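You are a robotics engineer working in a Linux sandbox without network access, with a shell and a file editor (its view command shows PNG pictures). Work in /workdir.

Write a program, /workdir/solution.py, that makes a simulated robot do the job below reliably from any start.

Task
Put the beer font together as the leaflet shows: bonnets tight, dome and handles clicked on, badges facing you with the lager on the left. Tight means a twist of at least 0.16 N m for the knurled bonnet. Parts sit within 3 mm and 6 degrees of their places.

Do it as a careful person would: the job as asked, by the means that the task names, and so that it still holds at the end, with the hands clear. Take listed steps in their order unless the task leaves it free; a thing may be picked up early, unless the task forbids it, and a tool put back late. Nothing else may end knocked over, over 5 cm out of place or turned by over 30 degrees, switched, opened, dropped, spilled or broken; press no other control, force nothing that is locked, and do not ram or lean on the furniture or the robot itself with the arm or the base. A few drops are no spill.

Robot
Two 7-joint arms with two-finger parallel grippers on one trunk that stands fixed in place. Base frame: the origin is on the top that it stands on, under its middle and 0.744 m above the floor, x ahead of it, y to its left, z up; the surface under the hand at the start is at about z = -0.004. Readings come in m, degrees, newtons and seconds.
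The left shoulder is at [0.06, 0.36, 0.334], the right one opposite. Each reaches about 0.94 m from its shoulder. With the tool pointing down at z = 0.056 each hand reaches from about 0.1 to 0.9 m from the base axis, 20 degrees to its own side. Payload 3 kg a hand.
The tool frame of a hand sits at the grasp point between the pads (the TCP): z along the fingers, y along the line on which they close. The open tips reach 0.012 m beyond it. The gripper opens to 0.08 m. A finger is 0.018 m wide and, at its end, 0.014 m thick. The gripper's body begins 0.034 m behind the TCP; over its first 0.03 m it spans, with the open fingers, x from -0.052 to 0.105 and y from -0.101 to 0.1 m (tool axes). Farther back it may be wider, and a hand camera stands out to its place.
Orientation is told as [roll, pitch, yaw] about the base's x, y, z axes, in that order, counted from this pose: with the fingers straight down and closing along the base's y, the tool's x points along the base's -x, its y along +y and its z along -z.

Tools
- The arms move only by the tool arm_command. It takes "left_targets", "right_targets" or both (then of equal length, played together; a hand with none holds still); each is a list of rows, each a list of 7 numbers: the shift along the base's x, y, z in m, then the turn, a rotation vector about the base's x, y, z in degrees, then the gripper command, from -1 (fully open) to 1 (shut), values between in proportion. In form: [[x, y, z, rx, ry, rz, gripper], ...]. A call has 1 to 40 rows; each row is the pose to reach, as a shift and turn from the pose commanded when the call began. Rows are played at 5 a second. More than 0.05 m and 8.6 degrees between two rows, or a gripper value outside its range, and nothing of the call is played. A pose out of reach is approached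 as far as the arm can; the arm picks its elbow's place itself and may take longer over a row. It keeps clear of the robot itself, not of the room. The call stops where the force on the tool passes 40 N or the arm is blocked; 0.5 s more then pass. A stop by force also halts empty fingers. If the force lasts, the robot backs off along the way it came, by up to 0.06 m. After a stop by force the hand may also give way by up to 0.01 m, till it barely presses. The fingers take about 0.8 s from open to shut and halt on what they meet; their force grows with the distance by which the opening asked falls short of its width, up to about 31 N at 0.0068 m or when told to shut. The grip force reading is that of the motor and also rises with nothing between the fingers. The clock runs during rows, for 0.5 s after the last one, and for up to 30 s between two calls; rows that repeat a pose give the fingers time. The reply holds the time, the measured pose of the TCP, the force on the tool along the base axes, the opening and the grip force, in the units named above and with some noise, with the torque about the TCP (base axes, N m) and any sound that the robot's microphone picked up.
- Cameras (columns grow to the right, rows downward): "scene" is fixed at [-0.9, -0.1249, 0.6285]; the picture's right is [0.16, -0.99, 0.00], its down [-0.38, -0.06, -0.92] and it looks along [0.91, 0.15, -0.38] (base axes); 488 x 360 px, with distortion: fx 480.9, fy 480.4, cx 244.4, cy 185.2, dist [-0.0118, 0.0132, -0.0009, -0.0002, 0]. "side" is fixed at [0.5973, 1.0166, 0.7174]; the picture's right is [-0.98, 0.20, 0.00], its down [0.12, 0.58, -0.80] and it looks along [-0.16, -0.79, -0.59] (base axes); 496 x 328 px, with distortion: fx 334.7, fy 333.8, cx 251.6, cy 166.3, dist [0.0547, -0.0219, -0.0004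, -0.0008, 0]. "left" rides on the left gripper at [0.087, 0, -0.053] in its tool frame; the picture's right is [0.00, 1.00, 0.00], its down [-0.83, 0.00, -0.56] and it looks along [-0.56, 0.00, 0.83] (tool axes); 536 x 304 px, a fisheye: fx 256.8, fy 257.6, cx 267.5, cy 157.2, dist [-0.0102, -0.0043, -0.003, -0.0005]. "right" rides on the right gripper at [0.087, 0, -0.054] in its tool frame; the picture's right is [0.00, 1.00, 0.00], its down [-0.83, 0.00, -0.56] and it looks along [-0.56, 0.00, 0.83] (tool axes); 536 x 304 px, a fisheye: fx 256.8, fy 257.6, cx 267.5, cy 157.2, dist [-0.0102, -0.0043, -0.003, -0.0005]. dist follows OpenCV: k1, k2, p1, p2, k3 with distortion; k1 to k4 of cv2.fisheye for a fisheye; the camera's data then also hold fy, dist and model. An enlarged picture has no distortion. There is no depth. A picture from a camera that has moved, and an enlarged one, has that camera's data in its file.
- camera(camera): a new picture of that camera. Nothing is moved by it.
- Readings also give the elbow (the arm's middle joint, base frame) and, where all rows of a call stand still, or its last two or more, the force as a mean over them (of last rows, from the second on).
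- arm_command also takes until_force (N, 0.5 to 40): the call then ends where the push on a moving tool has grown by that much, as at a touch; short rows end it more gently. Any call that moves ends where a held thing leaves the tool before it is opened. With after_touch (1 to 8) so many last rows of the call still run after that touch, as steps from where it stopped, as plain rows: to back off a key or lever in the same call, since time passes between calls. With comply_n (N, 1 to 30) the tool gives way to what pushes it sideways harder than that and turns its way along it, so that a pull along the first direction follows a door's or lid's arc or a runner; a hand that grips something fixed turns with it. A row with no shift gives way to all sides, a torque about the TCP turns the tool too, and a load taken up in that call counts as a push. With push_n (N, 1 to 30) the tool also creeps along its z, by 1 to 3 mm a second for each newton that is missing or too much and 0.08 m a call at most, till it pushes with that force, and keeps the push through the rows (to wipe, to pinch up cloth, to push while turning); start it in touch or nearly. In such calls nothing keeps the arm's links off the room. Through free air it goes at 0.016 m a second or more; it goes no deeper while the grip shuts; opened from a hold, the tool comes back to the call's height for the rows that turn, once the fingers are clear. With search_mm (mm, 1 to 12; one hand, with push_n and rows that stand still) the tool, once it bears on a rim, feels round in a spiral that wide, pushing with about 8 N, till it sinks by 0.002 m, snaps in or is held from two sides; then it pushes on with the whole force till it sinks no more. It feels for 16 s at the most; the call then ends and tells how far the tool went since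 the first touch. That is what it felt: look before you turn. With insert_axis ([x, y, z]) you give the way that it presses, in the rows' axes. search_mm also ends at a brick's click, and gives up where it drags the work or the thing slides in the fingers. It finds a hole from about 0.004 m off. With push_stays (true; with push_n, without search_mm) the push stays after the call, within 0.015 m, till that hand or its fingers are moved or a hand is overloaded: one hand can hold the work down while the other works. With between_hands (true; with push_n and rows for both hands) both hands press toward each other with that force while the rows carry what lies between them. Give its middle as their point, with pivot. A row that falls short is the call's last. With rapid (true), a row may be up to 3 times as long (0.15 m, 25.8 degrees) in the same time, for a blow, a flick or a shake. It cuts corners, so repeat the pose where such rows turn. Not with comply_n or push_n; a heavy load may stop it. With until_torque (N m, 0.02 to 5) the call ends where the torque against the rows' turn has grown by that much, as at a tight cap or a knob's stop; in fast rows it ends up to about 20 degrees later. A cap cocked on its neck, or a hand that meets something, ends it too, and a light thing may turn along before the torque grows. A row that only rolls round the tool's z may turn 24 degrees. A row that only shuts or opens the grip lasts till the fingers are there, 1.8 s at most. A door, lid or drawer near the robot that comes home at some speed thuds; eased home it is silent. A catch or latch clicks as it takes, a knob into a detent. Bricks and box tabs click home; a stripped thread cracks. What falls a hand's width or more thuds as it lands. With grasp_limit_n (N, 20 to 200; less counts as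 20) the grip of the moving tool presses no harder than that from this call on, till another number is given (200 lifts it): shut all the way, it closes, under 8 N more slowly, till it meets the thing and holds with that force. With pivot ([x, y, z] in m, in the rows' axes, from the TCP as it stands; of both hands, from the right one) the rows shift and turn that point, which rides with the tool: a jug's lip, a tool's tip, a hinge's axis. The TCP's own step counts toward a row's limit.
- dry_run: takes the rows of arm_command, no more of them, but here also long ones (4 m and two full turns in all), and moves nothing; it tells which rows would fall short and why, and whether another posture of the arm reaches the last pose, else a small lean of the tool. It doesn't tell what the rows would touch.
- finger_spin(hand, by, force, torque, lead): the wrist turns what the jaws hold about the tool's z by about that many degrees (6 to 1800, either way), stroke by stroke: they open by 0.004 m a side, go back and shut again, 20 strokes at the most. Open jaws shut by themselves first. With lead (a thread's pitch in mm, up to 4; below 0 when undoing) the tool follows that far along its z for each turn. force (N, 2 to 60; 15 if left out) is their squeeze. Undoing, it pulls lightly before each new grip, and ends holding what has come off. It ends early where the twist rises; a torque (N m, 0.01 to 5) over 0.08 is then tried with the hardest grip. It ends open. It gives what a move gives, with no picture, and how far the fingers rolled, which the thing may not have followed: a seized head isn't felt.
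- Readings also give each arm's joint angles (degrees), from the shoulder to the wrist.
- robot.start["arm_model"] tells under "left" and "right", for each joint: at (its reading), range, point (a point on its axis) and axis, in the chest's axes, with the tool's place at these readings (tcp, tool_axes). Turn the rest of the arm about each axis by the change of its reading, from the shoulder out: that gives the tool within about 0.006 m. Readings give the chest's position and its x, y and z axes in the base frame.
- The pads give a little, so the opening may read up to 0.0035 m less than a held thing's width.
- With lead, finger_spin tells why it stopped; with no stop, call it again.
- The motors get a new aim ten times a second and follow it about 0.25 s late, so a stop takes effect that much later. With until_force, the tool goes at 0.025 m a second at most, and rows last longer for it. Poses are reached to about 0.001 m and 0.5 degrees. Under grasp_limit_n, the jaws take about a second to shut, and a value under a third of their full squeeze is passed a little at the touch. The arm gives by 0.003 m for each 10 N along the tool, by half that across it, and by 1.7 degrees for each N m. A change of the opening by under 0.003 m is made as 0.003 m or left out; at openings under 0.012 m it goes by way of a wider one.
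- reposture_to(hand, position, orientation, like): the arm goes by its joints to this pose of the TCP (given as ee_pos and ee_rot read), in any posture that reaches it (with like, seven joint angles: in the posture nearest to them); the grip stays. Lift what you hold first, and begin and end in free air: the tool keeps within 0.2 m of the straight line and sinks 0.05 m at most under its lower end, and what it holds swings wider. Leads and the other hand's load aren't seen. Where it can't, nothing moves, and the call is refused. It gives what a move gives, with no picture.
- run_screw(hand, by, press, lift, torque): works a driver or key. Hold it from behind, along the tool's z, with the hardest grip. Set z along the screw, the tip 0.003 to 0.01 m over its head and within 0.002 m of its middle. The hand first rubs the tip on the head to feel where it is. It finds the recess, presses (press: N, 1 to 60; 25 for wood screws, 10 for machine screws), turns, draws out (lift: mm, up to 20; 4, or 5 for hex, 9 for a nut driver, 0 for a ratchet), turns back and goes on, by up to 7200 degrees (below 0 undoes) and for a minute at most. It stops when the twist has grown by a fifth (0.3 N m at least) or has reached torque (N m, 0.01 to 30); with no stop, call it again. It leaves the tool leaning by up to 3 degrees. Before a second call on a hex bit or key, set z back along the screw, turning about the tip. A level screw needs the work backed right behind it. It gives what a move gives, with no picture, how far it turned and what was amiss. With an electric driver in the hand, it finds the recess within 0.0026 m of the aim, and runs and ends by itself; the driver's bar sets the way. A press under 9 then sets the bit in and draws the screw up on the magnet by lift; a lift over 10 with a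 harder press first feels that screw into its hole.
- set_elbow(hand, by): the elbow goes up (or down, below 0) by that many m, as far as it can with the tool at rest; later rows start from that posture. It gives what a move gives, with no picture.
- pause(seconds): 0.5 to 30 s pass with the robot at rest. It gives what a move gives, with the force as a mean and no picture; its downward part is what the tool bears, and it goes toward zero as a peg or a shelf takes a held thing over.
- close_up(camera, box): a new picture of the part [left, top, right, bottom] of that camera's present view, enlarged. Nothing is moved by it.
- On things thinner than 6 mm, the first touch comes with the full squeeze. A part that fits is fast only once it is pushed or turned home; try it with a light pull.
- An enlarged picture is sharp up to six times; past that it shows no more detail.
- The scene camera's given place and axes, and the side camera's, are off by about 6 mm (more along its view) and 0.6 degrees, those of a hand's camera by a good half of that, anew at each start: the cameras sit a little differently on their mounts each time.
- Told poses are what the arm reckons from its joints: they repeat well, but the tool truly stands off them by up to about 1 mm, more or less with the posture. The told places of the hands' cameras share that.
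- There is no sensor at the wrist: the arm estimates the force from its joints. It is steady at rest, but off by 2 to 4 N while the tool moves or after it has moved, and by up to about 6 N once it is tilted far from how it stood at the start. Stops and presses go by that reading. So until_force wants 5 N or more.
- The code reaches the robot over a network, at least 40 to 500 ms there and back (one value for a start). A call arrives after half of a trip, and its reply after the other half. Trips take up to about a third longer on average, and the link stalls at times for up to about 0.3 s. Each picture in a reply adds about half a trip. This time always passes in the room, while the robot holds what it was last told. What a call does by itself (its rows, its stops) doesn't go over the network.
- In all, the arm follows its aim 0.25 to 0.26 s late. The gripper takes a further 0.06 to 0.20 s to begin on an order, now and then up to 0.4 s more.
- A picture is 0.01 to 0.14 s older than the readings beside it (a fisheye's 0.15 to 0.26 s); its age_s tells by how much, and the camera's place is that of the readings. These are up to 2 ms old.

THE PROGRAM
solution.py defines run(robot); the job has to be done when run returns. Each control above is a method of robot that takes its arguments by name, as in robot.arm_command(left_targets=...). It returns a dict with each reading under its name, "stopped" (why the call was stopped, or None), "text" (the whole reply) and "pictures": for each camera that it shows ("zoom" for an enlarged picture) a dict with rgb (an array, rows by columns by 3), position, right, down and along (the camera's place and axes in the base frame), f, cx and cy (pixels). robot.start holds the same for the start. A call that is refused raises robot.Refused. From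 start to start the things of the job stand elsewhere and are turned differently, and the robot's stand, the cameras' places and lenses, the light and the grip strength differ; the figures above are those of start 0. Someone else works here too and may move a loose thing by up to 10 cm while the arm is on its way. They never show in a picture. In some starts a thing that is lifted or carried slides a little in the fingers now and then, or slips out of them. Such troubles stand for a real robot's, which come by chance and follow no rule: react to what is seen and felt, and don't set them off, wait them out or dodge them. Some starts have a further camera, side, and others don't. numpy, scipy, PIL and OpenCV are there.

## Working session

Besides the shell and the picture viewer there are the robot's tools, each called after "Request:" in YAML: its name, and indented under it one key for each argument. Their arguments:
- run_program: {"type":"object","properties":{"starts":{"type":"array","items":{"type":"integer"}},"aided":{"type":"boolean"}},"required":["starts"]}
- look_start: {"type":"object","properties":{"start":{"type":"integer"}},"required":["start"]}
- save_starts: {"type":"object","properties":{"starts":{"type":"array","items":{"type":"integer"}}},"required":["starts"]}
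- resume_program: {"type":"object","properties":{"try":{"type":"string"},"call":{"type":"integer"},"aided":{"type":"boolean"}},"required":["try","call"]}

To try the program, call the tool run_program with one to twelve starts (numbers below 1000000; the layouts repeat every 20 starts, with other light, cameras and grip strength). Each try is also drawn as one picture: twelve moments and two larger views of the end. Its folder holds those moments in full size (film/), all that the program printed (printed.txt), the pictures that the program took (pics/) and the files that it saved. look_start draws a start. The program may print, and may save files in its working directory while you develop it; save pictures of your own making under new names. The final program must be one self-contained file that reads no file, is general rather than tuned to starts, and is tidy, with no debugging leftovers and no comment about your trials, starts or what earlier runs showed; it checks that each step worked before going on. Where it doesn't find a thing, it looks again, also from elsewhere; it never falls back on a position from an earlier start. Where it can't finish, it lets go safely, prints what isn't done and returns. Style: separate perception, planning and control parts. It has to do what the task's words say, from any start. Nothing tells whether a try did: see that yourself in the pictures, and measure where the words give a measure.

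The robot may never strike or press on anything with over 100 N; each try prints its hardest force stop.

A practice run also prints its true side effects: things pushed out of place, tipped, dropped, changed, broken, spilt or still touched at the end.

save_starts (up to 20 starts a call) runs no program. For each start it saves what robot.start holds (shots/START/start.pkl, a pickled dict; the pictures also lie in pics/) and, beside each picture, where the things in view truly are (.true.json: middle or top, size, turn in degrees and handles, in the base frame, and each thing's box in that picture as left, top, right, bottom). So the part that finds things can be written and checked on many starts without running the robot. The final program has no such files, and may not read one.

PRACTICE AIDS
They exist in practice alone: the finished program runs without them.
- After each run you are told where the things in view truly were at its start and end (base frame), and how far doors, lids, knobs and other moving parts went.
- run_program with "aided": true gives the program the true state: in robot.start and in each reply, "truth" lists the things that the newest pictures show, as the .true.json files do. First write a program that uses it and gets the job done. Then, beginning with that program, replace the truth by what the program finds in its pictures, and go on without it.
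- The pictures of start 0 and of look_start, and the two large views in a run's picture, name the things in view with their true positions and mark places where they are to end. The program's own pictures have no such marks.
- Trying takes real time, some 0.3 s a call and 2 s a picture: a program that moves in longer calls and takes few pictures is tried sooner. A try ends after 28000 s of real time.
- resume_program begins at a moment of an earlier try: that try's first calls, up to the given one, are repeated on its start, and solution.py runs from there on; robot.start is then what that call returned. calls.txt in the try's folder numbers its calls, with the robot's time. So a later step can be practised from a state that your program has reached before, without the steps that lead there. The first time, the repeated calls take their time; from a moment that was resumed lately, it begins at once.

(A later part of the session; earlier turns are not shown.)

```bash
cd /workdir && cat src/m_control.py src/n_scout.py
```

```text
# ======================================================================================
# Control
# ======================================================================================

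class Setback(Exception):
    """Something did not work; the step may be tried again."""


class Obstruction(Setback):
    """An arm did not get where it was to go; it had better try another way."""


class Refusal(Obstruction):
    """The robot has turned a call down, and nothing has moved."""


class Impasse(Exception):
    """The job cannot go on."""


def trouble(stopped):
    """What it means that a move through free air was stopped for this reason."""
    return (Setback if "left the tool" in stopped else Obstruction)(stopped)


class Arm:
    """Moves one arm and its fingers. Both arms share the newest readings.

    Aim and opening are what it was last told. The pose of its load is kept in the tool frame.
    """

    def __init__(self, robot, side, readings):
        self.robot, self.side, self.readings = robot, side, readings
        self.kinematics = Kinematics(side, robot.start)
        self.aim, self.opening = self.pose, WIDEST
        self.load, self.source, self.heard = None, None, ""
        self.resting, self.parked = True, False
        self.camera = Camera(self, robot.start["pictures"][side])

    def reading(self, name):
        return np.array(self.readings[f"{self.side}_{name}"], float)

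    @property
    def pose(self):
        pose = shift(self.reading("ee_pos"))
        pose[:3, :3] = Rotation.from_euler("xyz", self.reading("ee_rot"), degrees=True).as_matrix()
        return pose @ DOWNWARD

    @property
    def posture(self):
        return self.reading("joint angles")

    @property
    def width(self):
        return float(self.reading("width"))

    @property
    def held(self):
        """The load, where it is in the room."""
        return self.load.at(self.pose @ self.load.pose)

    def obstacle(self, posture=PARKED):
        """This arm, in a posture, as the other one has to see it."""
        kinematics = self.kinematics
        frames = kinematics.frames(posture)
        hand = apply(frames[0, -1],
                     np.array([(0, 0, -20), (0, 65, -75), (0, -65, -75), (70, 0, -75)]) * MM)
        return Balls(np.vstack([kinematics.balls(frames)[0], hand]),
                     np.concatenate([kinematics.radii, [0.06] * len(hand)]) + Space.FROM_ITSELF)

    def call(self, name, **arguments):
        try:
            reply = getattr(self.robot, name)(**arguments)
        except self.robot.Refused as refusal:
            raise Refusal(refusal) from refusal
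        self.readings.update(reply)
        self.resting = name == "pause"
        self.heard += str(reply.get("heard", ""))
        if reply["stopped"] or "hand" in arguments or "push_n" in arguments:
            self.aim = self.pose
        return reply["stopped"]

    def rest(self, seconds=0.5):
        self.call("pause", seconds=seconds)

    def play(self, steps, openings=None, **options):
        """Plays steps from the aim as rows. Returns why that was stopped, or None."""
        grips = 1 - 2 * np.broadcast_to(openings or self.opening, len(steps)) / WIDEST
        rows = [[*step[:3], *np.degrees(step[3:]), grip]
                for step, grip in zip(steps, np.clip(grips, -1, 1))]
        self.aim = nudged(self.aim, steps[-1])
        return self.call("arm_command", **{f"{self.side}_targets": np.array(rows).tolist()},
                         **options)

    def push(self, goal, speed, force=None):
        """Moves the tool straight toward a pose, until it is there or meets that force."""
        step = difference(self.aim, goal)
        count = min(math.ceil(max(length(step[:3]) / (speed * 0.2), length(step[3:]) / 0.1, 1)), 40)
        return self.play([step * (k + 1) / count for k in range(count)],
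                         **({"until_force": force} if force else {}))

    def lower(self, distance, speed, force=None):
        return self.push(shift(-distance * UP) @ self.aim, speed, force)

    def miss(self, goal):
        return length(difference(self.pose, goal) * np.repeat([1, 0.05], 3))

    def move(self, goal, speed=0.06, force=None, within=0.002):
        """Moves the tool straight to a pose, through what should be free air."""
        for again in (False, True):
            if self.miss(goal) < (0.002 if again else within):
                return
            if again:
                self.aim = self.pose
            stopped = self.push(goal, speed, force)
            if stopped:
                raise trouble(stopped)
        if self.miss(goal) > 0.004:
            raise Obstruction(f"the {self.side} arm falls short")

    def set_opening(self, *openings):
        """Takes the fingers through these openings."""
        self.opening = openings[-1]
        if self.play(np.zeros((len(openings) + 2, 6)), [*openings, self.opening, self.opening]):
            self.play(np.zeros((3, 6)))

    def travel(self, space, goal):
        """Goes round the obstacles to a posture."""
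        refused = []
        while len(refused) < 6:
            route = space.route(self.posture, goal, refused)
            if route is None:
                break
            for posture in route:
                start = self.posture
                if not self.reposture(posture):
                    refused.append(np.concatenate([start, posture]))
                    break
                if posture is not route[-1] and self.kinematics.apart(self.posture, posture) > 0.03:
                    refused.append(np.concatenate([self.posture, posture]))
                    break
            else:
                return
        raise Obstruction(f"the {self.side} arm finds no way")

    def reposture(self, posture):
        pose = self.kinematics.tool(posture)[0] @ DOWNWARD
        angles = Rotation.from_matrix(pose[:3, :3]).as_euler("xyz", degrees=True)
        try:
            stopped = self.call("reposture_to", hand=self.side, position=pose[:3, 3].tolist(),
                                orientation=angles.tolist(), like=posture.tolist())
        except Refusal:
            return False
        if stopped:
            raise trouble(stopped)
        return True


class Camera:
    """The camera on a hand. Its correction says how it truly sits on its mount."""

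    def __init__(self, arm, picture):
        self.arm = arm
        self.correction = np.eye(4)
        self.focal = np.array([picture["f"], picture["fy"]])
        self.centre = np.array([picture["cx"], picture["cy"]])
        self.size = np.array(picture["rgb"].shape[1::-1])
        self.mount = inverse(arm.pose) @ View(picture, self, arm.pose, arm.width).told

    def enlarge(self, box):
        arm = self.arm
        if not arm.resting:
            arm.rest()
        reply = arm.robot.close_up(camera=arm.side, box=[float(value) for value in box])
        return View(reply["pictures"]["zoom"], self, arm.pose, arm.width)

    def view_of(self, middle, radius):
        """An enlarged picture of a ball in the room."""
        local = apply(inverse(self.arm.pose @ self.mount @ self.correction), middle)
        aside = math.atan2(length(local[:2]), local[2])
        pixel = np.clip(self.centre + self.focal * aside * unit(local[:2]), 0, self.size)
        half = np.clip(self.focal[0] * math.atan(radius / length(local)), 25, 150)
        return self.enlarge([*np.maximum(pixel - half, 0), *np.minimum(pixel + half, self.size)])

    def overview(self):
        """Most of what the camera sees, in three enlarged pictures."""
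        return [self.enlarge(np.reshape(box * self.size, -1)) for box in
                np.array([[(0.3, 0), (0.7, 0.74)], [(0.11, 0.07), (0.37, 0.74)],
                          [(0.63, 0.07), (0.89, 0.74)]])]

    def views_of_pads(self):
        arm = self.arm
        views = [self.view_of(apply(arm.pose, (0.006, side * (arm.width / 2 + 0.006), 0.003)), 0.02)
                 for side in (1, -1)]
        for view in views:
            view.hand = []
        return views


class Rig:
    """Both arms. One works at a time, while the other is parked."""

    def __init__(self, robot):
        readings = dict(robot.start)
        self.arms = [Arm(robot, side, readings) for side in SIDES]
        self.planner = Planner(UnknownScene(), self.arms)

    @property
    def scene(self):
        return self.planner.scene

    def nearest_first(self):
        return sorted(self.arms, key=lambda arm: arm.parked)

    def go(self, arm, posture):
        for other in self.arms:
            if other is not arm:
                self.park(other)
        arm.parked = False
        arm.travel(self.planner.space(arm, load=arm.load), posture)

    def park(self, arm):
        if not arm.parked:
            others = [other.obstacle(other.posture) for other in self.arms if other is not arm]
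            arm.travel(Space(arm.kinematics, self.scene.things() + others, self.scene.table,
                             arm.width, arm.load), PARKED)
            arm.parked = True


# ======================================================================================
# The job
# ======================================================================================

class Scout:
    """Takes the cameras round to find out where things are."""

    LIKELY, POSSIBLE = 0.32, 0.2

    def __init__(self, rig):
        self.rig, self.planner = rig, rig.planner

    def survey(self):
        views = []
        for arm in self.rig.nearest_first():
            for posture in self.planner.to_survey(arm):
                with contextlib.suppress(Setback):
                    self.rig.go(arm, posture)
                    views += arm.camera.overview()
        return views

    def look_at(self, arm, middles, radius, direction):
        """Views of balls in the room, from about that direction; none if the arm can't."""
        posture = self.planner.to_view(arm, np.mean(middles, 0), 0.34, direction)
        with contextlib.suppress(Setback):
            if posture is not None:
                self.rig.go(arm, posture)
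                return [arm.camera.view_of(middle, radius) for middle in middles]
        return []

    def get_bearings(self):
        """Finds the font and what stands around it, and calibrates the cameras on the way."""
        rig, pad_views = self.rig, []
        for arm in sorted(rig.arms, key=lambda arm: -arm.pose[1, 3] * SIDES[arm.side]):
            rig.park(arm)
            views = arm.camera.views_of_pads()
            centre_camera(arm.camera, views)
            pad_views += views
        views = self.survey()
        for view in views:
            view.cover(rig.scene.things())
        font = find_font(views)
        font = calibrate(font, [view for view in views if view.shows(*font.ball())], pad_views,
                         (10, 8, 6, 4, 2.5, 1.5, 1.5))
        self.planner.scene = Scene(font, views)
        for arm in rig.nearest_first():
            views += self.look_at(arm, font.point(lattice((-115, -5), (-55, 55), [0])), 0.085,
                                  font.pose[:3, :3] @ (-0.35, 0.6 * SIDES[arm.side], 1))
        rig.scene.mask(views)
        return views

    def take_stock(self, names):
        """Gets its bearings and finds as many of the named parts as show from afar."""
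        views = self.get_bearings()
        scene = self.rig.scene
        for name in sorted(set(names), key=list(KINDS).index):
            found = scene.seek(name, views, names.count(name), scene.spots(KINDS[name].grain))
            scene.loose += [thing for score, thing in found if score > self.POSSIBLE]
        scene.ground += [thing.origin for thing in scene.loose]

    def seek_around(self, name, place, radius=0.14):
        """Looks closely at the table around a place, from two sides."""
        scene, views = self.rig.scene, []
        place = np.array([*place[:2], scene.table])
        middles = place + lattice((-0.5, 0.5), (-0.5, 0.5), [0]) * radius
        outward = unit((place - scene.font.origin) * [1, 1, 0])
        for lean in (-0.35, 0.35):
            direction = UP + 0.2 * outward + lean * np.cross(UP, outward)
            arms = sorted(self.rig.arms, key=lambda arm: 0.3 * arm.parked - place[1] * SIDES[arm.side])
            views += (self.look_at(arms[0], middles, 0.7 * radius, direction)
                      or self.look_at(arms[1], middles, 0.7 * radius, direction))
        scene.mask(views)
        return scene.seek(name, views, 1, scene.spots(KINDS[name].grain, place, radius), True)

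    def seek_all_over(self, name):
        scene, views = self.rig.scene, self.survey()
        scene.mask(views)
        return scene.seek(name, views, 1, scene.spots(KINDS[name].grain), True)

    def find(self, name, last_place=None):
        """Looks for a part: where it last was, then all over from afar, then closely."""
        scene, found = self.rig.scene, []
        centre = scene.font.origin if last_place is None else last_place
        places = sorted(lattice((0.07, 0.3, 0.53), span(0.46, 0.23), [0]),
                        key=lambda place: length(place - centre))
        searches = [functools.partial(self.seek_around, name, place) for place in [centre, *places]]
        searches.insert(1, functools.partial(self.seek_all_over, name))
        for search in searches:
            found = sorted(found + search(), key=lambda pair: -pair[0])
            if found and found[0][0] > self.LIKELY:
                break
        scene.loose += [thing for score, thing in found[:1] if score > self.POSSIBLE]
```

```bash
cd /workdir && cat src/o_fitter.py src/p_job.py
```

```text
class Handler:
    """Takes parts up and sets them down. Its forces are in newtons."""

    TOUCH, BUMP = 7, 12

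    def __init__(self, rig):
        self.rig, self.planner, self.scene = rig, rig.planner, rig.scene

    @contextlib.contextmanager
    def visit(self, arm, approach):
        """Brings an arm to the start of an approach, and back out if something there goes wrong."""
        if approach.cost == math.inf:
            raise Setback(f"the {arm.side} arm has no room")
        if not arm.load and arm.opening != approach.opening:
            arm.set_opening(approach.opening)
        arrived = False
        try:
            self.rig.go(arm, approach.posture)
            arrived = True
            yield
        except Obstruction:
            self.planner.shun(arm, approach)
            raise
        finally:
            reach = length(approach.poses[1, :3, 3] - approach.poses[2, :3, 3])
            if arrived and length(arm.pose[:3, 3] - approach.poses[2, :3, 3]) < reach - 0.005:
                arm.push(approach.poses[1], 0.05)

    def look_in(self, arm, approach, middle, radius):
        """Two views of a ball in the room, taken on the way in."""
        views = []
        for pose in approach.poses[:2]:
            arm.move(pose, force=self.BUMP)
            views.append(arm.camera.view_of(middle, radius))
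            views[-1].hand += [arm.held] if arm.load else []
        return views

    def inspect(self, plan):
        """Looks closely at a plan's part, and returns it as it is seen."""
        scene, part = self.scene, plan.part
        middle, radius = part.ball()
        views = self.look_in(plan.arm, plan.approach, middle, radius + 0.01)
        others = scene.near(part, views)
        seen = settle(part, views, 4 * KINDS[part.kind].grain, 0.4, others)[1]
        scene.loose.remove(part)
        if min(grade(seen, some, 0.0003, others) for some in (views, views[-1:])) < 0.25:
            scene.disprove(part)
            raise Setback(f"the {part.kind} is not where it was")
        scene.loose.append(seen)
        return seen

    def take(self, plan):
        arm = plan.arm
        with self.visit(arm, plan.approach):
            seen = self.inspect(plan)
            approach = self.grasp(plan, seen)
            self.scene.loose.remove(seen)
            for pose in approach.poses[3:]:
                arm.move(pose, 0.05)
        self.check_load(arm)

    def grasp(self, plan, part):
        """Closes the fingers on a part as it was just seen. Returns the approach that it took."""
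        arm, hold, approach = plan.arm, plan.hold, self.planner.adjusted(plan, part)
        if approach is None:
            raise Setback(f"the {part.kind} lies otherwise than it seemed")
        near, grasp = approach.poses[1:3]
        if approach.opening != arm.opening:
            arm.set_opening(approach.opening)
        arm.move(near, within=0.001)
        if arm.push(grasp, 0.025, self.TOUCH):
            arm.lower(-0.001, 0.025)
        if arm.miss(grasp) > 0.003:
            raise Obstruction("the fingers meet something")
        slack = apply(inverse(arm.pose), grasp[:3, 3]) * [1, 0, 1]
        if part.kind == "seal":
            arm.set_opening(*(hold.width + span(0.0032, 0.0032)[::-1]))
        else:
            arm.set_opening(0.0)
        least = 0.3 if hold.cost >= MAKESHIFT else 0.7 if part.kind == "seal" else 0.85
        if not max(least * hold.width - 0.0015, 0.001) < arm.width < 1.1 * hold.width + 0.0015:
            arm.set_opening(approach.opening)
            raise Obstruction(f"the fingers did not close on the {part.kind}")
        arm.load, arm.source = part.at(shift(slack) @ inverse(hold.grip)), Place(part.pose)
        return approach

    def check_load(self, arm):
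        """Looks at how the load sits in the fingers, and notes where it was lost if it is gone."""
        middle, radius = arm.held.ball()
        view = arm.camera.view_of(middle, radius + 0.008)
        score, seen = find_in_hand(arm.held, [view])
        kind = KINDS[seen.kind]
        tint = tint_share([view], seen.point(kind.probes), kind.colour).max()
        if arm.width < 0.001 or (seen.kind == "seal" and tint < 0.3):
            self.scene.mislaid.append(arm.held)
            arm.load = None
            raise Setback(f"the {seen.kind} has slipped out of the fingers")
        if score > 0.2:
            arm.load = arm.load.at(inverse(view.tool) @ seen.pose)

    def let_go(self, arm, approach):
        """Opens the fingers, and returns the two poses that lead out."""
        arm.load = None
        arm.set_opening(approach.opening)
        return shift(arm.pose[:3, 3] - approach.poses[2, :3, 3]) @ approach.poses[3:]

    def set_down(self, arm, wanted, seat):
        """Sets the load down at the wanted place, or else where there is room."""
        place, approach = self.planner.to_set_down(arm, wanted, seat)
        with self.visit(arm, approach):
            arm.move(approach.poses[1], force=self.BUMP)
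            self.check_load(arm)
            part = arm.load.at(place.pose)
            lowest, floor = (thing.surface(0.01)[:, 2].min() for thing in (arm.held, part))
            arm.lower(lowest - floor + (0.0005 if part.kind == "seal" else 0.006), 0.015,
                      self.TOUCH)
            self.scene.loose.append(part)
            for pose in self.let_go(arm, approach):
                arm.move(pose, 0.05)

    def put_back(self, arm, seat):
        """Empties a hand: where its load came from, else where there is room, else right below."""
        for _ in range(3):
            with contextlib.suppress(Setback):
                if arm.load:
                    self.check_load(arm)
                    self.set_down(arm, arm.source, seat)
        if arm.load:
            above = arm.aim
            arm.lower(above[2, 3] - self.scene.table, 0.025, self.TOUCH)
            self.scene.mislaid.append(arm.held)
            arm.load = None
            arm.set_opening(arm.width + 0.012)
            arm.push(above, 0.05)


class Fitter(Handler):
    """Puts parts on their seats and makes them fast."""

    FIRM = 32
    TIGHT = 0.3  # N m; the leaflet's 0.16 with a margin for the error of the reading
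    FASTENED = ("piston", "bonnet", "dome", "handle")

    def install(self, arm, step):
        """Puts the load on its seat. Says whether it is then felt and seen to be home."""
        approach = self.planner.to_place(arm, arm.load, [present_hold(arm)],
                                         step.place(self.scene.font), thorough=True)[0]
        with self.visit(arm, approach):
            font = self.sight_seat(arm, step, approach)
            seat = approach.poses[2] @ arm.load.pose
            seat[:3, 3] = font.point(step.seat)
            arm.heard = ""
            if not any(self.enter(arm, step, font, seat) for _ in range(2)):
                raise Obstruction(f"the {step.title} does not go in")
            self.scene.fitted[step] = arm.load.at(seat)
            return self.secure(arm, step, font, approach)

    def mend(self, step):
        """Looks again at a part that may not be home, and fastens it anew if it is in its seat."""
        scene, part = self.scene, self.scene.fitted[step]
        plan = self.planner.to_regrasp(part)
        with self.visit(plan.arm, plan.approach):
            middle, radius = part.ball()
            views = self.look_in(plan.arm, plan.approach, middle, radius + 0.025)
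            font = self.font_in(views)
            seen = self.seen_on_seat(step, font, views)
            if seen and step.is_home(font, seen) and step.kind != "bonnet":
                return True
            if seen and step.has_entered(font, seen) and step.kind in self.FASTENED:
                scene.fitted[step] = part.at(shift(seen.ball()[0] - middle) @ part.pose)
                return self.secure(plan.arm, step, font, self.grasp(plan, scene.fitted[step]))
        del scene.fitted[step]
        (scene.loose if seen else scene.mislaid).append(seen or part)
        raise Setback(f"the {step.title} is not in its place")

    def font_in(self, views):
        """The font, placed by what these close views show of it."""
        return fit(self.scene.font, views, freedom(1.5, 0.05), (2.5, 1.5, 0.8, 0.5),
                   list(self.scene.fitted.values()))

    def sight_seat(self, arm, step, approach):
        middle = self.scene.font.point(*step.seat[:2], (step.mouth + step.snag) / 2)
        radius = min(arm.load.ball()[1], 0.1) + 0.015
        return self.font_in(self.look_in(arm, approach, middle, radius))

    def seen_on_seat(self, step, font, views):
        """The step's part as the views show it at its seat, or None."""
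        part = self.scene.fitted[step].at(font.frame(*step.seat))
        others = [font, *(thing for other, thing in self.scene.fitted.items() if other != step)]
        score, seen = find_seated(part, views, others)
        if score > 0.18:
            return seen
        return part if step.kind == "seal" and shows_seal(views, font, step.seat) else None

    def enter(self, arm, step, font, seat):
        """Lowers the load into its seat, feeling for the way if need be. Says if it went in."""
        self.check_load(arm)
        seated = seat @ inverse(arm.load.pose)
        hover = shift(((step.mouth - step.seat[2]) * font.scale + 4) * MM * UP) @ seated
        arm.move(hover, force=self.BUMP)
        if step.kind == "seal":
            arm.push(seated, 0.01, self.TOUCH)
            return True
        force = self.FIRM if step.kind == "piston" else self.TOUCH
        for feel in (False, True):
            if feel:
                arm.play(np.zeros((3, 6)), push_n=10, search_mm=4, insert_axis=[0, 0, -1])
            arm.lower(arm.aim[2, 3] - seated[2, 3] + 0.012, 0.012, force)
            if font.drawn(arm.held.origin)[2] < step.snag:
                return True
        arm.move(shift(0.02 * UP) @ hover, 0.03)
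        return False

    def secure(self, arm, step, font, approach):
        """Fastens a seated load and withdraws. Says whether it is felt and seen to be home."""
        try:
            fast = self.fasten(arm, step, font)
        finally:
            way_out = self.let_go(arm, approach)
        views, (middle, radius) = [], self.scene.fitted[step].ball()
        for pose in way_out:
            arm.move(pose, 0.05)
            views.append(arm.camera.view_of(middle, radius + 0.012))
        seen = self.seen_on_seat(step, font, views)
        return fast and seen is not None and step.is_home(font, seen)

    def fasten(self, arm, step, font):
        """Screws, presses or clicks the load home. Says if it was felt or heard to get there."""
        if step.kind == "bonnet":
            aside = length((arm.pose[:3, 3] - font.point(step.seat))[:2])
            return aside < 0.002 and angle_between(arm.pose[:3, 2], -UP) < 2.5 and self.screw(arm)
        if step.kind in self.FASTENED:
            arm.lower(0.018, 0.008, self.FIRM)
        return step.kind not in ("dome", "handle") or "snap" in arm.heard

    def screw(self, arm):
        """Runs the bonnet down, then twists it once more to measure that it is tight."""
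        start = arm.pose
        for _ in range(3):
            if arm.call("finger_spin", hand=arm.side, by=1800, force=15, torque=self.TIGHT,
                        lead=1.5):
                break
        arm.opening = arm.width
        grasp = shift((arm.pose[2, 3] - start[2, 3]) * UP) @ start
        for degrees in (-20, -10):
            arm.move(grasp @ turn("z", degrees))
        arm.set_opening(0.0)
        twist = np.radians(np.outer(np.arange(1, 31), [0, 0, 0, 0, 0, -0.7]))
        return "torque" in (arm.play(twist, until_torque=self.TIGHT) or "")


def leaflet_steps():
    steps = [Step("drip tray", "tray", (TRAY_X, 0, 7), 11, 9.5),
             Step("drip grid", "grid", (TRAY_X, 0, 23), 31, 27.5)]
    for side, sign in SIDES.items():
        steps += [Step(f"{side} {kind}", kind, (TAP_X, sign * TAP_Y, height), mouth, snag)
                  for kind, height, mouth, snag in (("seal", TAP_TOP - 3, TAP_TOP, TAP_TOP),
                                                    ("piston", 195, 219, 204),
                                                    ("bonnet", 202.8, 245, 216))]
    steps.append(Step("dome", "dome", (0, 0, 226.5), COLUMN_TOP, 232.3))
    steps += [Step(kind, kind, (0, SIDES[side] * TAP_Y, 210.5), SLOT_TOP, 215)
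              for kind, side in (("lager badge", "left"), ("cider badge", "right"))]
    steps += [Step(f"{side} handle", "handle", (TAP_X, sign * TAP_Y, 228), 245, 238)
              for side, sign in SIDES.items()]
    return steps


class Job:
    """Works through the leaflet."""

    ATTEMPTS, DOUBTS = 14, 4

    def __init__(self, robot):
        self.rig = Rig(robot)
        self.scout = Scout(self.rig)
        self.steps, self.done = leaflet_steps(), []
        self.fitter = None

    def prepare(self):
        self.scout.take_stock([step.kind for step in self.steps])
        self.fitter = Fitter(self.rig)

    def seat_of(self, part):
        scene = self.rig.scene
        steps = [step for step in self.steps if step.kind == part.kind]
        return min(steps, key=lambda step: step in scene.fitted).place(scene.font)

    def parts_for(self, step):
        """The loose parts that would do for a step. Whatever is missing is looked for first."""
        scene = self.rig.scene
        while scene.mislaid:
            part = scene.mislaid.pop()
            self.scout.find(part.kind, part.ball()[0])
        if all(part.kind != step.kind for part in scene.loose):
            self.scout.find(step.kind)
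        parts = [part for part in scene.loose if part.kind == step.kind]
        if not parts:
            raise Impasse(f"no {step.kind} is to be found")
        return parts

    def plans_for(self, step, parts):
        """Plans to clear the seat, to move the step's part, and to make room around that part."""
        scene, planner = self.rig.scene, self.rig.planner
        for other in scene.beside(parts[0].at(step.place(scene.font).pose), 0.006):
            yield planner.to_shift(other, self.seat_of(other))[1]
        yield planner.choose(parts, step)
        for other in scene.beside(parts[0], 0.06):
            yield planner.to_shift(other, self.seat_of(other))[1]

    def attempt(self, step):
        """Moves one part, or mends the step's own. Says whether the step is done by that."""
        scene, fitter = self.rig.scene, self.fitter
        if step in scene.fitted:
            return fitter.mend(step)
        parts = self.parts_for(step)
        plan = next(filter(None, self.plans_for(step, parts)), None)
        if plan is None:
            scene.loose.remove(parts[0])
            scene.disprove(parts[0])
            raise Setback(f"the {step.kind} is out of reach where it seems to be")
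        seat = self.seat_of(plan.part)
        try:
            fitter.take(plan)
            if plan.stopover is None:
                return fitter.install(plan.arm, step)
            fitter.set_down(plan.arm, plan.stopover, seat)
            return False
        finally:
            fitter.put_back(plan.arm, seat)

    def do(self, step):
        """Works at a step. Says whether it is done; if not, its part is at least on the seat."""
        doubts = 0
        for _ in range(self.ATTEMPTS):
            try:
                if self.attempt(step):
                    return True
            except Setback as setback:
                print(f"{step.title}: {setback}")
            doubts += step in self.rig.scene.fitted
            if doubts == self.DOUBTS:
                return False
        raise Impasse(f"the {step.title} has failed too often")

    def run(self):
        try:
            self.prepare()
            for step in self.steps:
                if self.do(step):
                    self.done.append(step)
                    print(f"{step.title}: done")
        except (Impasse, Setback) as reason:
            print(f"Stopped: {reason}.")
        for arm in self.rig.arms:
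            with contextlib.suppress(Setback):
                self.rig.park(arm)
        undone = [step.title for step in self.steps if step not in self.done]
        print("Not done: " + ", ".join(undone) if undone else "The font is put together.")


def run(robot):
    Job(robot).run()
```

```bash
cd /workdir && cat dev/dbg.py dev/rl.py dev/vw.py dev/t11.py dev/t10.py dev/lib.py; ls runs; nproc; free -g; df -h /workdir
```

```text
import pickle, time, os
np.set_printoptions(suppress=True,linewidth=200,precision=2)
class Spy:
    "logs every call; keeps the pictures' data"
    def __init__(s,robot):
        s.r=robot;s.start=robot.start;s.Refused=robot.Refused;s.n=0;s.f=open('log.txt','w');s.t0=time.time();s.truth=[];s.k=0;s.dump=open('fits.pkl','wb');s.views=open('views.pkl','wb')
    def log(s,*a):
        print(*a,file=s.f,flush=True)
    def __getattr__(s,name):
        def call(**kw):
            side=kw.get('hand') or kw.get('camera') or ('left' if 'left_targets' in kw else 'right' if 'right_targets' in kw else s.__dict__.get('side','left'))
            s.side=side
            brief=' '.join(f'{k}={v}' if not k.endswith('targets') else f'{len(v)}x{np.round(np.array(v[-1][:3])*1e3,1).tolist()}' for k,v in kw.items() if k not in('hand','camera','position','orientation','like','box','seconds'))
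            try: o=getattr(s.r,name)(**kw)
            except s.Refused as e:
                s.log('REFUSED',name,side,np.round(kw.get('like',[])),np.round(kw.get('position',[]),3),e);raise
            s.n+=1
            if 'time' in o:
                std=('stopped','text','time','pictures','truth','chest position','chest axes')
                extra={k:v for k,v in o.items() if k not in std and not k.startswith(('left_','right_')) and 'joints allow' not in k and not k.startswith('stopped in')}
                s.log(f"  #{s.n} t{o['time']:.0f}/{time.time()-s.t0:.0f}",name[:5],side[0],brief,np.round(np.array(o[side+'_ee_pos'])*1e3,1).tolist(),'F',o[side+'_force'],'w',round(o[side+'_width']*1e3,1),o[side+'_gripper_force'],np.round(o[side+'_joint angles']).astype(int).tolist() if name=='reposture_to' else '','LIKE '+str(np.round(kw['like'])) if 'like' in kw and np.abs(np.array(kw['like'])-o[side+'_joint angles']).max()>8 else '','M',o[side+'_moment'],'R',o[side+'_ee_rot'],'STOP '+o['stopped'][11:].replace(' hand): the force on the tool changed by as much as was asked',' uf)').replace('; the commanded pose now lies on the row\'s line, as far along as the tool got','') if o['stopped'] else '','EXTRA '+str(extra) if extra else '')
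                if name=='finger_spin' or o['stopped'] or 'search_mm' in kw: print(s.n,o['text'],file=open('texts.txt','a'))
            if o.get('truth'): s.truth=o['truth'];print(s.n,o['truth'],file=open('truth.txt','a'))
            return o
        return call
def pack(v):
    return dict(n=v.n,f=v.focal,cx=v.centre[0],cy=v.centre[1],told=v.told,side=v.camera.arm.side,corr=v.camera.correction.copy(),cast=getattr(v.camera,'cast',None),hand=(v.tool,v.opening),more=v.hand)
def _tile(v,th,others,size=300):
    k=size/max(v.rgb.shape[:2]);im=cv2.resize((255*(v.rgb[...,::-1]/255.)**0.75).astype(np.uint8),None,fx=k,fy=k,interpolation=cv2.INTER_AREA)
    P,_=v.outline(th,v.pixel_size(th.ball()[0])*9,others)
    for u,w in (v.project(P)+.5)*k-.5: cv2.circle(im,(int(u*16),int(w*16)),8,(0,255,0),-1,cv2.LINE_AA,4)
    return im[::-1,::-1]
def _install(S):
    import sys
    G=globals();depth=[0]
    e0=Camera.enlarge
    def enlarge(self,box):
        v=e0(self,box);v.n=S.n;pickle.dump((S.n,cv2.imencode('.jpg',v.rgb,[cv2.IMWRITE_JPEG_QUALITY,95])[1],pack(v)),S.views);S.views.flush();return v
    Camera.enlarge=enlarge
    def wrapfit(name,oi):
        f0=G[name]
        def f(*a,**k):
            depth[0]+=1
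            try: r=f0(*a,**k)
            finally: depth[0]-=1
            g,V=a[:2]
            if depth[0]==0 and 0<len(V)<=3 and g.kind!='pads':
                th=r[1] if isinstance(r,tuple) else r;oth=a[oi] if len(a)>oi else k.get('others',());S.k+=1
                R=V[-1].tool[:3,:3];who=sys._getframe(1).f_code.co_name
                c=g.drawn(g.ball()[0]) if g.kind!='font' else g.drawn(V[-1].tool[:3,3])
                S.log(f'FIT{S.k} {who} {g.kind} tool-d',(th.point(c)-g.point(c))@R*1e3,np.degrees(difference(g.pose,th.pose)[3:]@R),f's{th.scale/g.scale:.3f} g{grade(g,V,.0004,oth):.2f}>{grade(th,V,.0004,oth):.2f}',f'm{r[0]:.2f}' if isinstance(r,tuple) else '')
                cv2.imwrite(f'f{S.k}.jpg',np.hstack([_tile(v,th,oth) for v in V]))
                pickle.dump((S.k,who,g,th,[pack(v) for v in V],list(oth)),S.dump);S.dump.flush()
            return r
        G[name]=f
    wrapfit('fit',4);wrapfit('settle',4)
    for n,i in (('find_in_hand',9),('find_seated',2)):
        if n in G: wrapfit(n,i)
    s0=Scene.seek
    def seek(self,name,views,*a,**k):
        t=time.time();depth[0]+=1
        try: r=s0(self,name,views,*a,**k)
        finally: depth[0]-=1
        S.log('SEEK',name,len(views),[(round(float(m),2),(th.ball()[0]*1e3).round().tolist(),round(float(th.axis[2]),2)) for m,th in r],f'{time.time()-t:.0f}s')
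        pickle.dump(([pack(v) for v in views],self),open(f'seek{S.n}_{name[:4]}.pkl','wb'));return r
    Scene.seek=seek
    c0=Planner.choose
    def choose(self,parts,step,*a,**k):
        t=time.time();pickle.dump((self.scene,step),open(f'scene{S.n}.pkl','wb'));r=c0(self,parts,step,*a,**k)
        S.log(f'CHOOSE @{S.n}',step.title,r and (r[1].side,'tilt',round(angle_between(r[2].grip[:3,2],-UP)*np.sign(r[2].grip[2,0]+1e-9)),round(float(r[2].cost),2),round(float(r[3].cost),2),round(float(r[3].opening),3)),f'{time.time()-t:.0f}s');return r
    Planner.choose=choose
    def after(cls,name,fn):
        f0=getattr(cls,name)
        def f(self,*a,**k):
            r=f0(self,*a,**k);fn(r,self,*a);return r
        setattr(cls,name,f)
    def true(kind,near):
        c=[x for x in S.truth if kind in x['name']]
        return min(c,key=lambda x:length(x['centre']-near)) if c else None
    def cmp(th):
        m=th.point(th.drawn(th.corners()).min(0)/2+th.drawn(th.corners()).max(0)/2);x=true(th.kind,m)
        return '' if not x else f"true-belief {((x['centre']-m)*1e3).round(1)} tilt {x.get('tilt',0)}/{angle_between(th.axis,UP):.0f}"
    after(Fitter,'enter',lambda r,self,arm,step,font,seat:S.log('ENTER',step.title,r,font.drawn(arm.held.origin)-step.seat,cmp(arm.held)))
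    after(Fitter,'fasten',lambda r,self,arm,step,*a:S.log('FASTEN',step.title,r))
    after(Handler,'check_load',lambda r,self,arm:S.log('LOAD',cmp(arm.held)))
    after(Fitter,'seen_on_seat',lambda r,self,step,font,views:S.log('SEEN',step.title,r and (step.is_home(font,r),font.drawn(r.origin)-step.seat,cmp(r))))
    after(Planner,'to_regrasp',lambda r,self,part:S.log('MEND',part.kind,r.arm.side,r.hold.cost,r.approach.cost))
    after(Planner,'to_shift',lambda r,self,part,seat:S.log('SHIFT',part.kind,r[0],r[1] and (r[1].arm.side,r[1].hold.cost,r[1].stopover.pose[:3,3].round(3))))
    i0=Setback.__init__
    def init(self,*a): S.log('SETBACK',*a);i0(self,*a)
    Setback.__init__=init
    for c in list(G.values()):
        if isinstance(c,type) and c.__module__==Job.__module__ and c.__name__!='Job':
            c.__module__='__main__';setattr(sys.modules['__main__'],c.__name__,c)
    d0=Job.do
    def do(self,step):
        pickle.dump((self.rig.scene,[(a.camera.correction,a.camera.cast,a.parked,a.opening,a.load) for a in self.rig.arms],step.title,S.start0),open(f'state{S.n}.pkl','wb'))
        S.log(f'STEP @{S.n}',step.title)
        if step.title==G.get('STOP_AT'): raise SystemExit
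        return d0(self,step)
    Job.do=do
    if 'RESUME' in G:
        scene,arms,title,S.start=pickle.loads(G['RESUME'])
        def prepare(self):
            self.rig.planner.scene=scene;self.fitter=Fitter(self.rig)
            scene.font.solids=font_shape();scene.stand.solids=stand_shape()
            for t in scene.loose+list(scene.fitted.values()): t.solids=KINDS[t.kind].solids
            for a,x in zip(self.rig.arms,arms): a.camera.correction,a.camera.cast,a.parked,a.opening,a.load=x
            self.steps[:]=self.steps[[s.title for s in self.steps].index(title):];self.rig.arms[0].rest()
        Job.prepare=prepare
    S.start0={k:v for k,v in S.start.items() if k!='truth'}
    S.start0['pictures']={k:dict(p,rgb=np.zeros((*p['rgb'].shape[:2],0),np.uint8)) for k,p in S.start['pictures'].items()}
_run=run
def run(robot):
    S=Spy(robot);_install(S)
    try: _run(S)
    except SystemExit: pass
"loads views and scenes saved by a run"
from lib import *
import vw,functools
@functools.lru_cache(None)
def allviews(run): return vw.views(run)
def rundir(run): return sorted(glob.glob(f'/workdir/runs/{run}*'))[-1]
def mk(run,p):
    c=Cam();c.correction=p['corr'];c.cast=p['cast'];v=unpack(dict(p,jpg=allviews(run)[p['n']]['jpg']),c);v.hand=p['more'];v.n=p['n'];return v
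def fresh(*things):
    for t in things:
        if t.kind in KINDS: t.solids=KINDS[t.kind].solids
        if t.kind=='font': t.solids=font_shape()
        if t.kind=='stand': t.solids=stand_shape()
        if t.kind=='rack': t.solids=rack_shape()
def seekdata(run,name):
    allviews(run);P,S=pickle.load(open(f'{rundir(run)}/{name}.pkl','rb'));fresh(*S.things());V=[mk(run,p) for p in P];S.mask(V);return V,S
def fits(run):
    allviews(run);f=open(f'{rundir(run)}/fits.pkl','rb')
    while True:
        try: k,who,g,th,P,oth=pickle.load(f)
        except EOFError: return
        fresh(g,th,*oth);yield k,who,g,th,P,oth
def colours(v,pts):
    px=v.project(pts);r,g,b=((5.0+sample(v.smooth,px))/v.camera.cast).T
    return np.stack([np.log(r/g),np.log(g/b),np.maximum(r,g)/v.light],1)[v.seen(px)>.9]
class FakeRobot:
    def __init__(s,start): s.start=start
def state(run,n):
    import __main__,lib
    for k in dir(lib):
        if not hasattr(__main__,k): setattr(__main__,k,getattr(lib,k))
    scene,arms,title,start=pickle.load(open(f'{rundir(run)}/state{n}.pkl','rb'));fresh(*scene.things())
    job=Job(FakeRobot(start));job.rig.planner.scene=scene
    for a,x in zip(job.rig.arms,arms): a.camera.correction,a.camera.cast,a.parked,a.opening,a.load=x
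    return job
def zoom(v,th,p,r,size=330,others=()):
    m=th.point(*p);c=v.project(m);k=size/(2*r/v.pixel_size(m));M=np.array([[k,0,size/2-k*c[0]],[0,k,size/2-k*c[1]]])
    im=cv2.warpAffine((255*(v.rgb[...,::-1]/255.)**0.8).astype(np.uint8),M,(size,size),flags=cv2.INTER_CUBIC)
    P,_=v.outline(th,r/10,others)
    for u,w in (v.project(P)-c)*k+size/2: cv2.circle(im,(int(u*16),int(w*16)),12,(0,255,0),-1,cv2.LINE_AA,4)
    return im[::-1,::-1]
import sys,glob,pickle,cv2,numpy as np
from mont import mont
def views(run):
    import lib,__main__
    for k in dir(lib):
        if not hasattr(__main__,k): setattr(__main__,k,getattr(lib,k))
    D={};f=open(sorted(glob.glob(f'/workdir/runs/*{run}*/views.pkl'))[-1],'rb')
    while True:
        try: n,j,p=pickle.load(f)
        except EOFError: return D
        D[n]=dict(p,jpg=j)
if __name__=='__main__':
    run,cols,size,*ns=sys.argv[1:];D=views(run);size=int(size);ims=[];d=sorted(glob.glob(f'/workdir/runs/*{run}*'))[-1]
    for a in ns:
        if a[0]=='f': L=[(a,cv2.imread(f'{d}/{a}.jpg'))];L=[(a,x) for x in np.array_split(L[0][1],max(1,round(L[0][1].shape[1]/L[0][1].shape[0])),1)]
        else:
            lo,hi=(a.split('-')*2)[:2];L=[(n,cv2.imdecode(D[n]['jpg'],1)[::-1,::-1,::-1]) for n in D if int(lo)<=n<=int(hi)]
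        for n,im in L:
            k=size/max(im.shape[:2]);im=cv2.resize(im,None,fx=k,fy=k,interpolation=cv2.INTER_AREA);cv2.putText(im,str(n),(3,14),0,.5,(255,0,255),1);ims.append(im)
    mont(ims,'/workdir/v/a.png',int(cols))
from t7 import *
import time,sys
from tab import things
class Rb:
    def __init__(s,n): s.start=pickle.load(open(f'../shots/{n}/start.pkl','rb'))
def scene(s):
    pose,sc,_=pickle.load(open(f'cal{s}.pkl','rb'));L=pickle.load(open(f'sc{s}.pkl','rb'))
    S=Scene.__new__(Scene);S.font=Thing('font',font_shape(),pose,sc);S.stand=Thing("stand", stand_shape(), np.eye(4))
    S.beyond=Thing("beyond", [Block((330, 900), (-900, 900), (0, 270))], pose)
    S.rack=Thing('rack',rack_shape(),*L[0][1:]);S.leaflets=[Thing('leaflet',leaflet_shape(),*L[1][1:])]
    S.loose=[Thing(k,KINDS[k].solids,p,c) for k,p,c in L[2:]];S.fitted=[]
    S.loose=[t for t in S.loose if min(length(t.ball()[0]-x['centre']) for x in things(s) if t.kind in x['name'])<.03]
    S.ground=[c for t in (S.font,S.rack,*S.leaflets) for c in t.corners()]+[(0.1,0.4,0),(0.1,-0.4,0)]+[t.origin for t in S.loose]
    return S
def tilt(h): return round(angle_between(h.grip[:3,2],-UP)*np.sign(h.grip[2,0]+1e-9))
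def setup(s):
    r=Rb(s);arms=[Arm(r,k,dict(r.start)) for k in SIDES];S=scene(s)
    for a in arms: a.parked=True
    return S,Planner(S,arms)
if __name__=='__main__':
  for s in map(int,sys.argv[1:]):
    S,P=setup(s);out=f'{s}: '
    ST=leaflet_steps();tr=Thing('tray',tray_shape(),S.font.frame(*ST[0].seat),S.font.scale)
    for p in list(S.loose):
        if p.kind!='tray' and tr.distance(p.surface(.005)).min()<.006:
            c,pl=P.to_shift(p,[x for x in ST if x.kind==p.kind][0].place(S.font));out+=f'BLOCK {p.kind} {c:.1f}; '
            if pl: S.loose.remove(p);S.loose.append(p.at(pl.stopover.pose))
    for st in ST:
      for _ in range(3):
        t=time.time();ps=[p for p in S.loose if p.kind==st.kind]
        if not ps: break
        c=P.choose(ps,st);t=time.time()-t
        if c:
            p,a,h,g,so=c;pl=P.to_place(a,p,[Hold(h.grip,h.width)],so or st.place(S.font),True)[0]
            if g.cost+pl.cost+h.cost>1.5 or so or t>4: out+=f'{st.kind[:4]} {a.side[0]} t{tilt(h)} {h.cost:.1f}+{g.cost:.1f}+{pl.cost:.1f} {t:.0f}s'+(f' ->{so.pose[:2,3].round(2)}' if so else '')+'; '
            if so: S.loose.remove(p);S.loose.append(p.at(so.pose));continue
        else: p=ps[0];out+=f'{st.kind} NONE {t:.0f}s; '
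        S.loose.remove(p);S.fitted.append(p.at(S.font.frame(*st.seat)));break
    print(out,flush=True)
from t7 import *
import time,sys
from tab import things
NAMES={'grid':1,'tray':1,'dome':1,'lager badge':1,'cider badge':1,'seal':2,'bonnet':2,'piston':2,'handle':2}
stand=Thing('s',stand_shape(),np.eye(4));ims=[]
for s in sys.argv[1:]:
    s,*show=s.split(':');s=int(s)
    V,F,f=loadcal(s);T=things(s);t=time.time()
    S=Scene(f,V);S.mask(V);l=S.leaflets[0];L=[x for x in T if 'leaflet' in x['name']]
    print(s,'leaf',round(grade(l,loadcal(s)[0],.003),2),L and l.drawn(L[0]['centre']).round(),end='')
    for n,c in NAMES.items():
        R=S.seek(n,V,c+1,S.spots(KINDS[n].grain));out=[]
        for m,th in R:
            e=min([length(th.ball()[0]-x['centre']) for x in T if n in x['name']]+[9])
            out.append(f'{m*100:.0f}{"L" if is_lying(th) else ""}'+(f':{e*1e3:.0f}' if e<0.02 else 'x'))
            if n in show: ims+=crops(V,th,2,230)
        S.loose+=[th for m,th in R[:c]]
        print(f' {n[:4]}',' '.join(out),end=';')
    print(f' {time.time()-t:.0f}s')
    pickle.dump([(x.kind,x.pose,x.scale) for x in [S.rack,l]+S.loose],open(f'sc{s}.pkl','wb'))
if ims: mont(ims,'../v/a.png',8)
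import os
os.environ["OMP_NUM_THREADS"]=os.environ["OPENBLAS_NUM_THREADS"]="1"
import glob,os
for _f in sorted(glob.glob('/workdir/src/*.py')):
    exec(compile(open(_f).read(),_f,'exec'),globals())
import pickle
from mont import mont
class Cam:
    def __init__(s): s.correction=np.eye(4)
def draw(view,things,spacing=1.5e-3,scale=1,flip=True,color=(0,255,0)):
    im=cv2.resize(view.rgb[...,::-1],None,fx=scale,fy=scale,interpolation=cv2.INTER_CUBIC)
    for t in things:
        P,_=view.outline(t,spacing)
        for u,v in (view.project(P)+0.5)*scale-0.5:
            cv2.circle(im,(int(u*16),int(v*16)),8,color,-1,cv2.LINE_AA,4)
    return im[::-1,::-1].copy() if flip else im
def unpack(p,cam):
    rgb=cv2.imdecode(p['jpg'],1);T=p['told']
    pic=dict(rgb=rgb,f=p['f'],cx=p['cx'],cy=p['cy'],position=T[:3,3],right=T[:3,0],down=T[:3,1],along=T[:3,2])
    v=View(pic,cam,*p['hand']);v.side=p['side']
    return v
np.set_printoptions(suppress=True,linewidth=170,precision=3)
def crops(V,th,n=3,size=260,others=(),dots=True,grow=1.5):
    m,r=th.ball();out=[]
    V=sorted([v for v in V if v.seen(v.project(m)[None])[0]>0],key=lambda v:v.pixel_size(m)-v.contains(v.project(m),r/v.pixel_size(m)))
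    for v in V[:n]:
        c=v.project(m);k=size/(2*grow*r/v.pixel_size(m));M=np.array([[k,0,size/2-k*c[0]],[0,k,size/2-k*c[1]]])
        im=cv2.warpAffine((255*(v.rgb[...,::-1]/255.)**0.7).astype(np.uint8),M,(size,size),flags=cv2.INTER_CUBIC)
        P,_=v.outline(th,r/12,others)
        if dots:
          for u,w in (v.project(P)-c)*k+size/2: cv2.circle(im,(int(u*16),int(w*16)),10,(0,255,0),-1,cv2.LINE_AA,4)
        out.append(im[::-1,::-1])
    return out+[np.zeros((size,size,3),np.uint8)]*(n-len(out))
002_start8
004_start8
005_start8
006_start8
007_start0
008_start1
008_start10
008_start2
008_start3
008_start4
008_start5
008_start6
008_start7
008_start8
008_start9
009_start8
010_start8
011_start9
012_start9
013_start9
014_start9
015_start9
016_start9
017_start2
018_start11
018_start12
019_start11
2
               total        used        free      shared  buff/cache   available
Mem:               3           0           3           0           0           3
Swap:              0           0           0
Filesystem      Size  Used Avail Use% Mounted on
/dev/vda        252G  2.9G   79G   4% /
```

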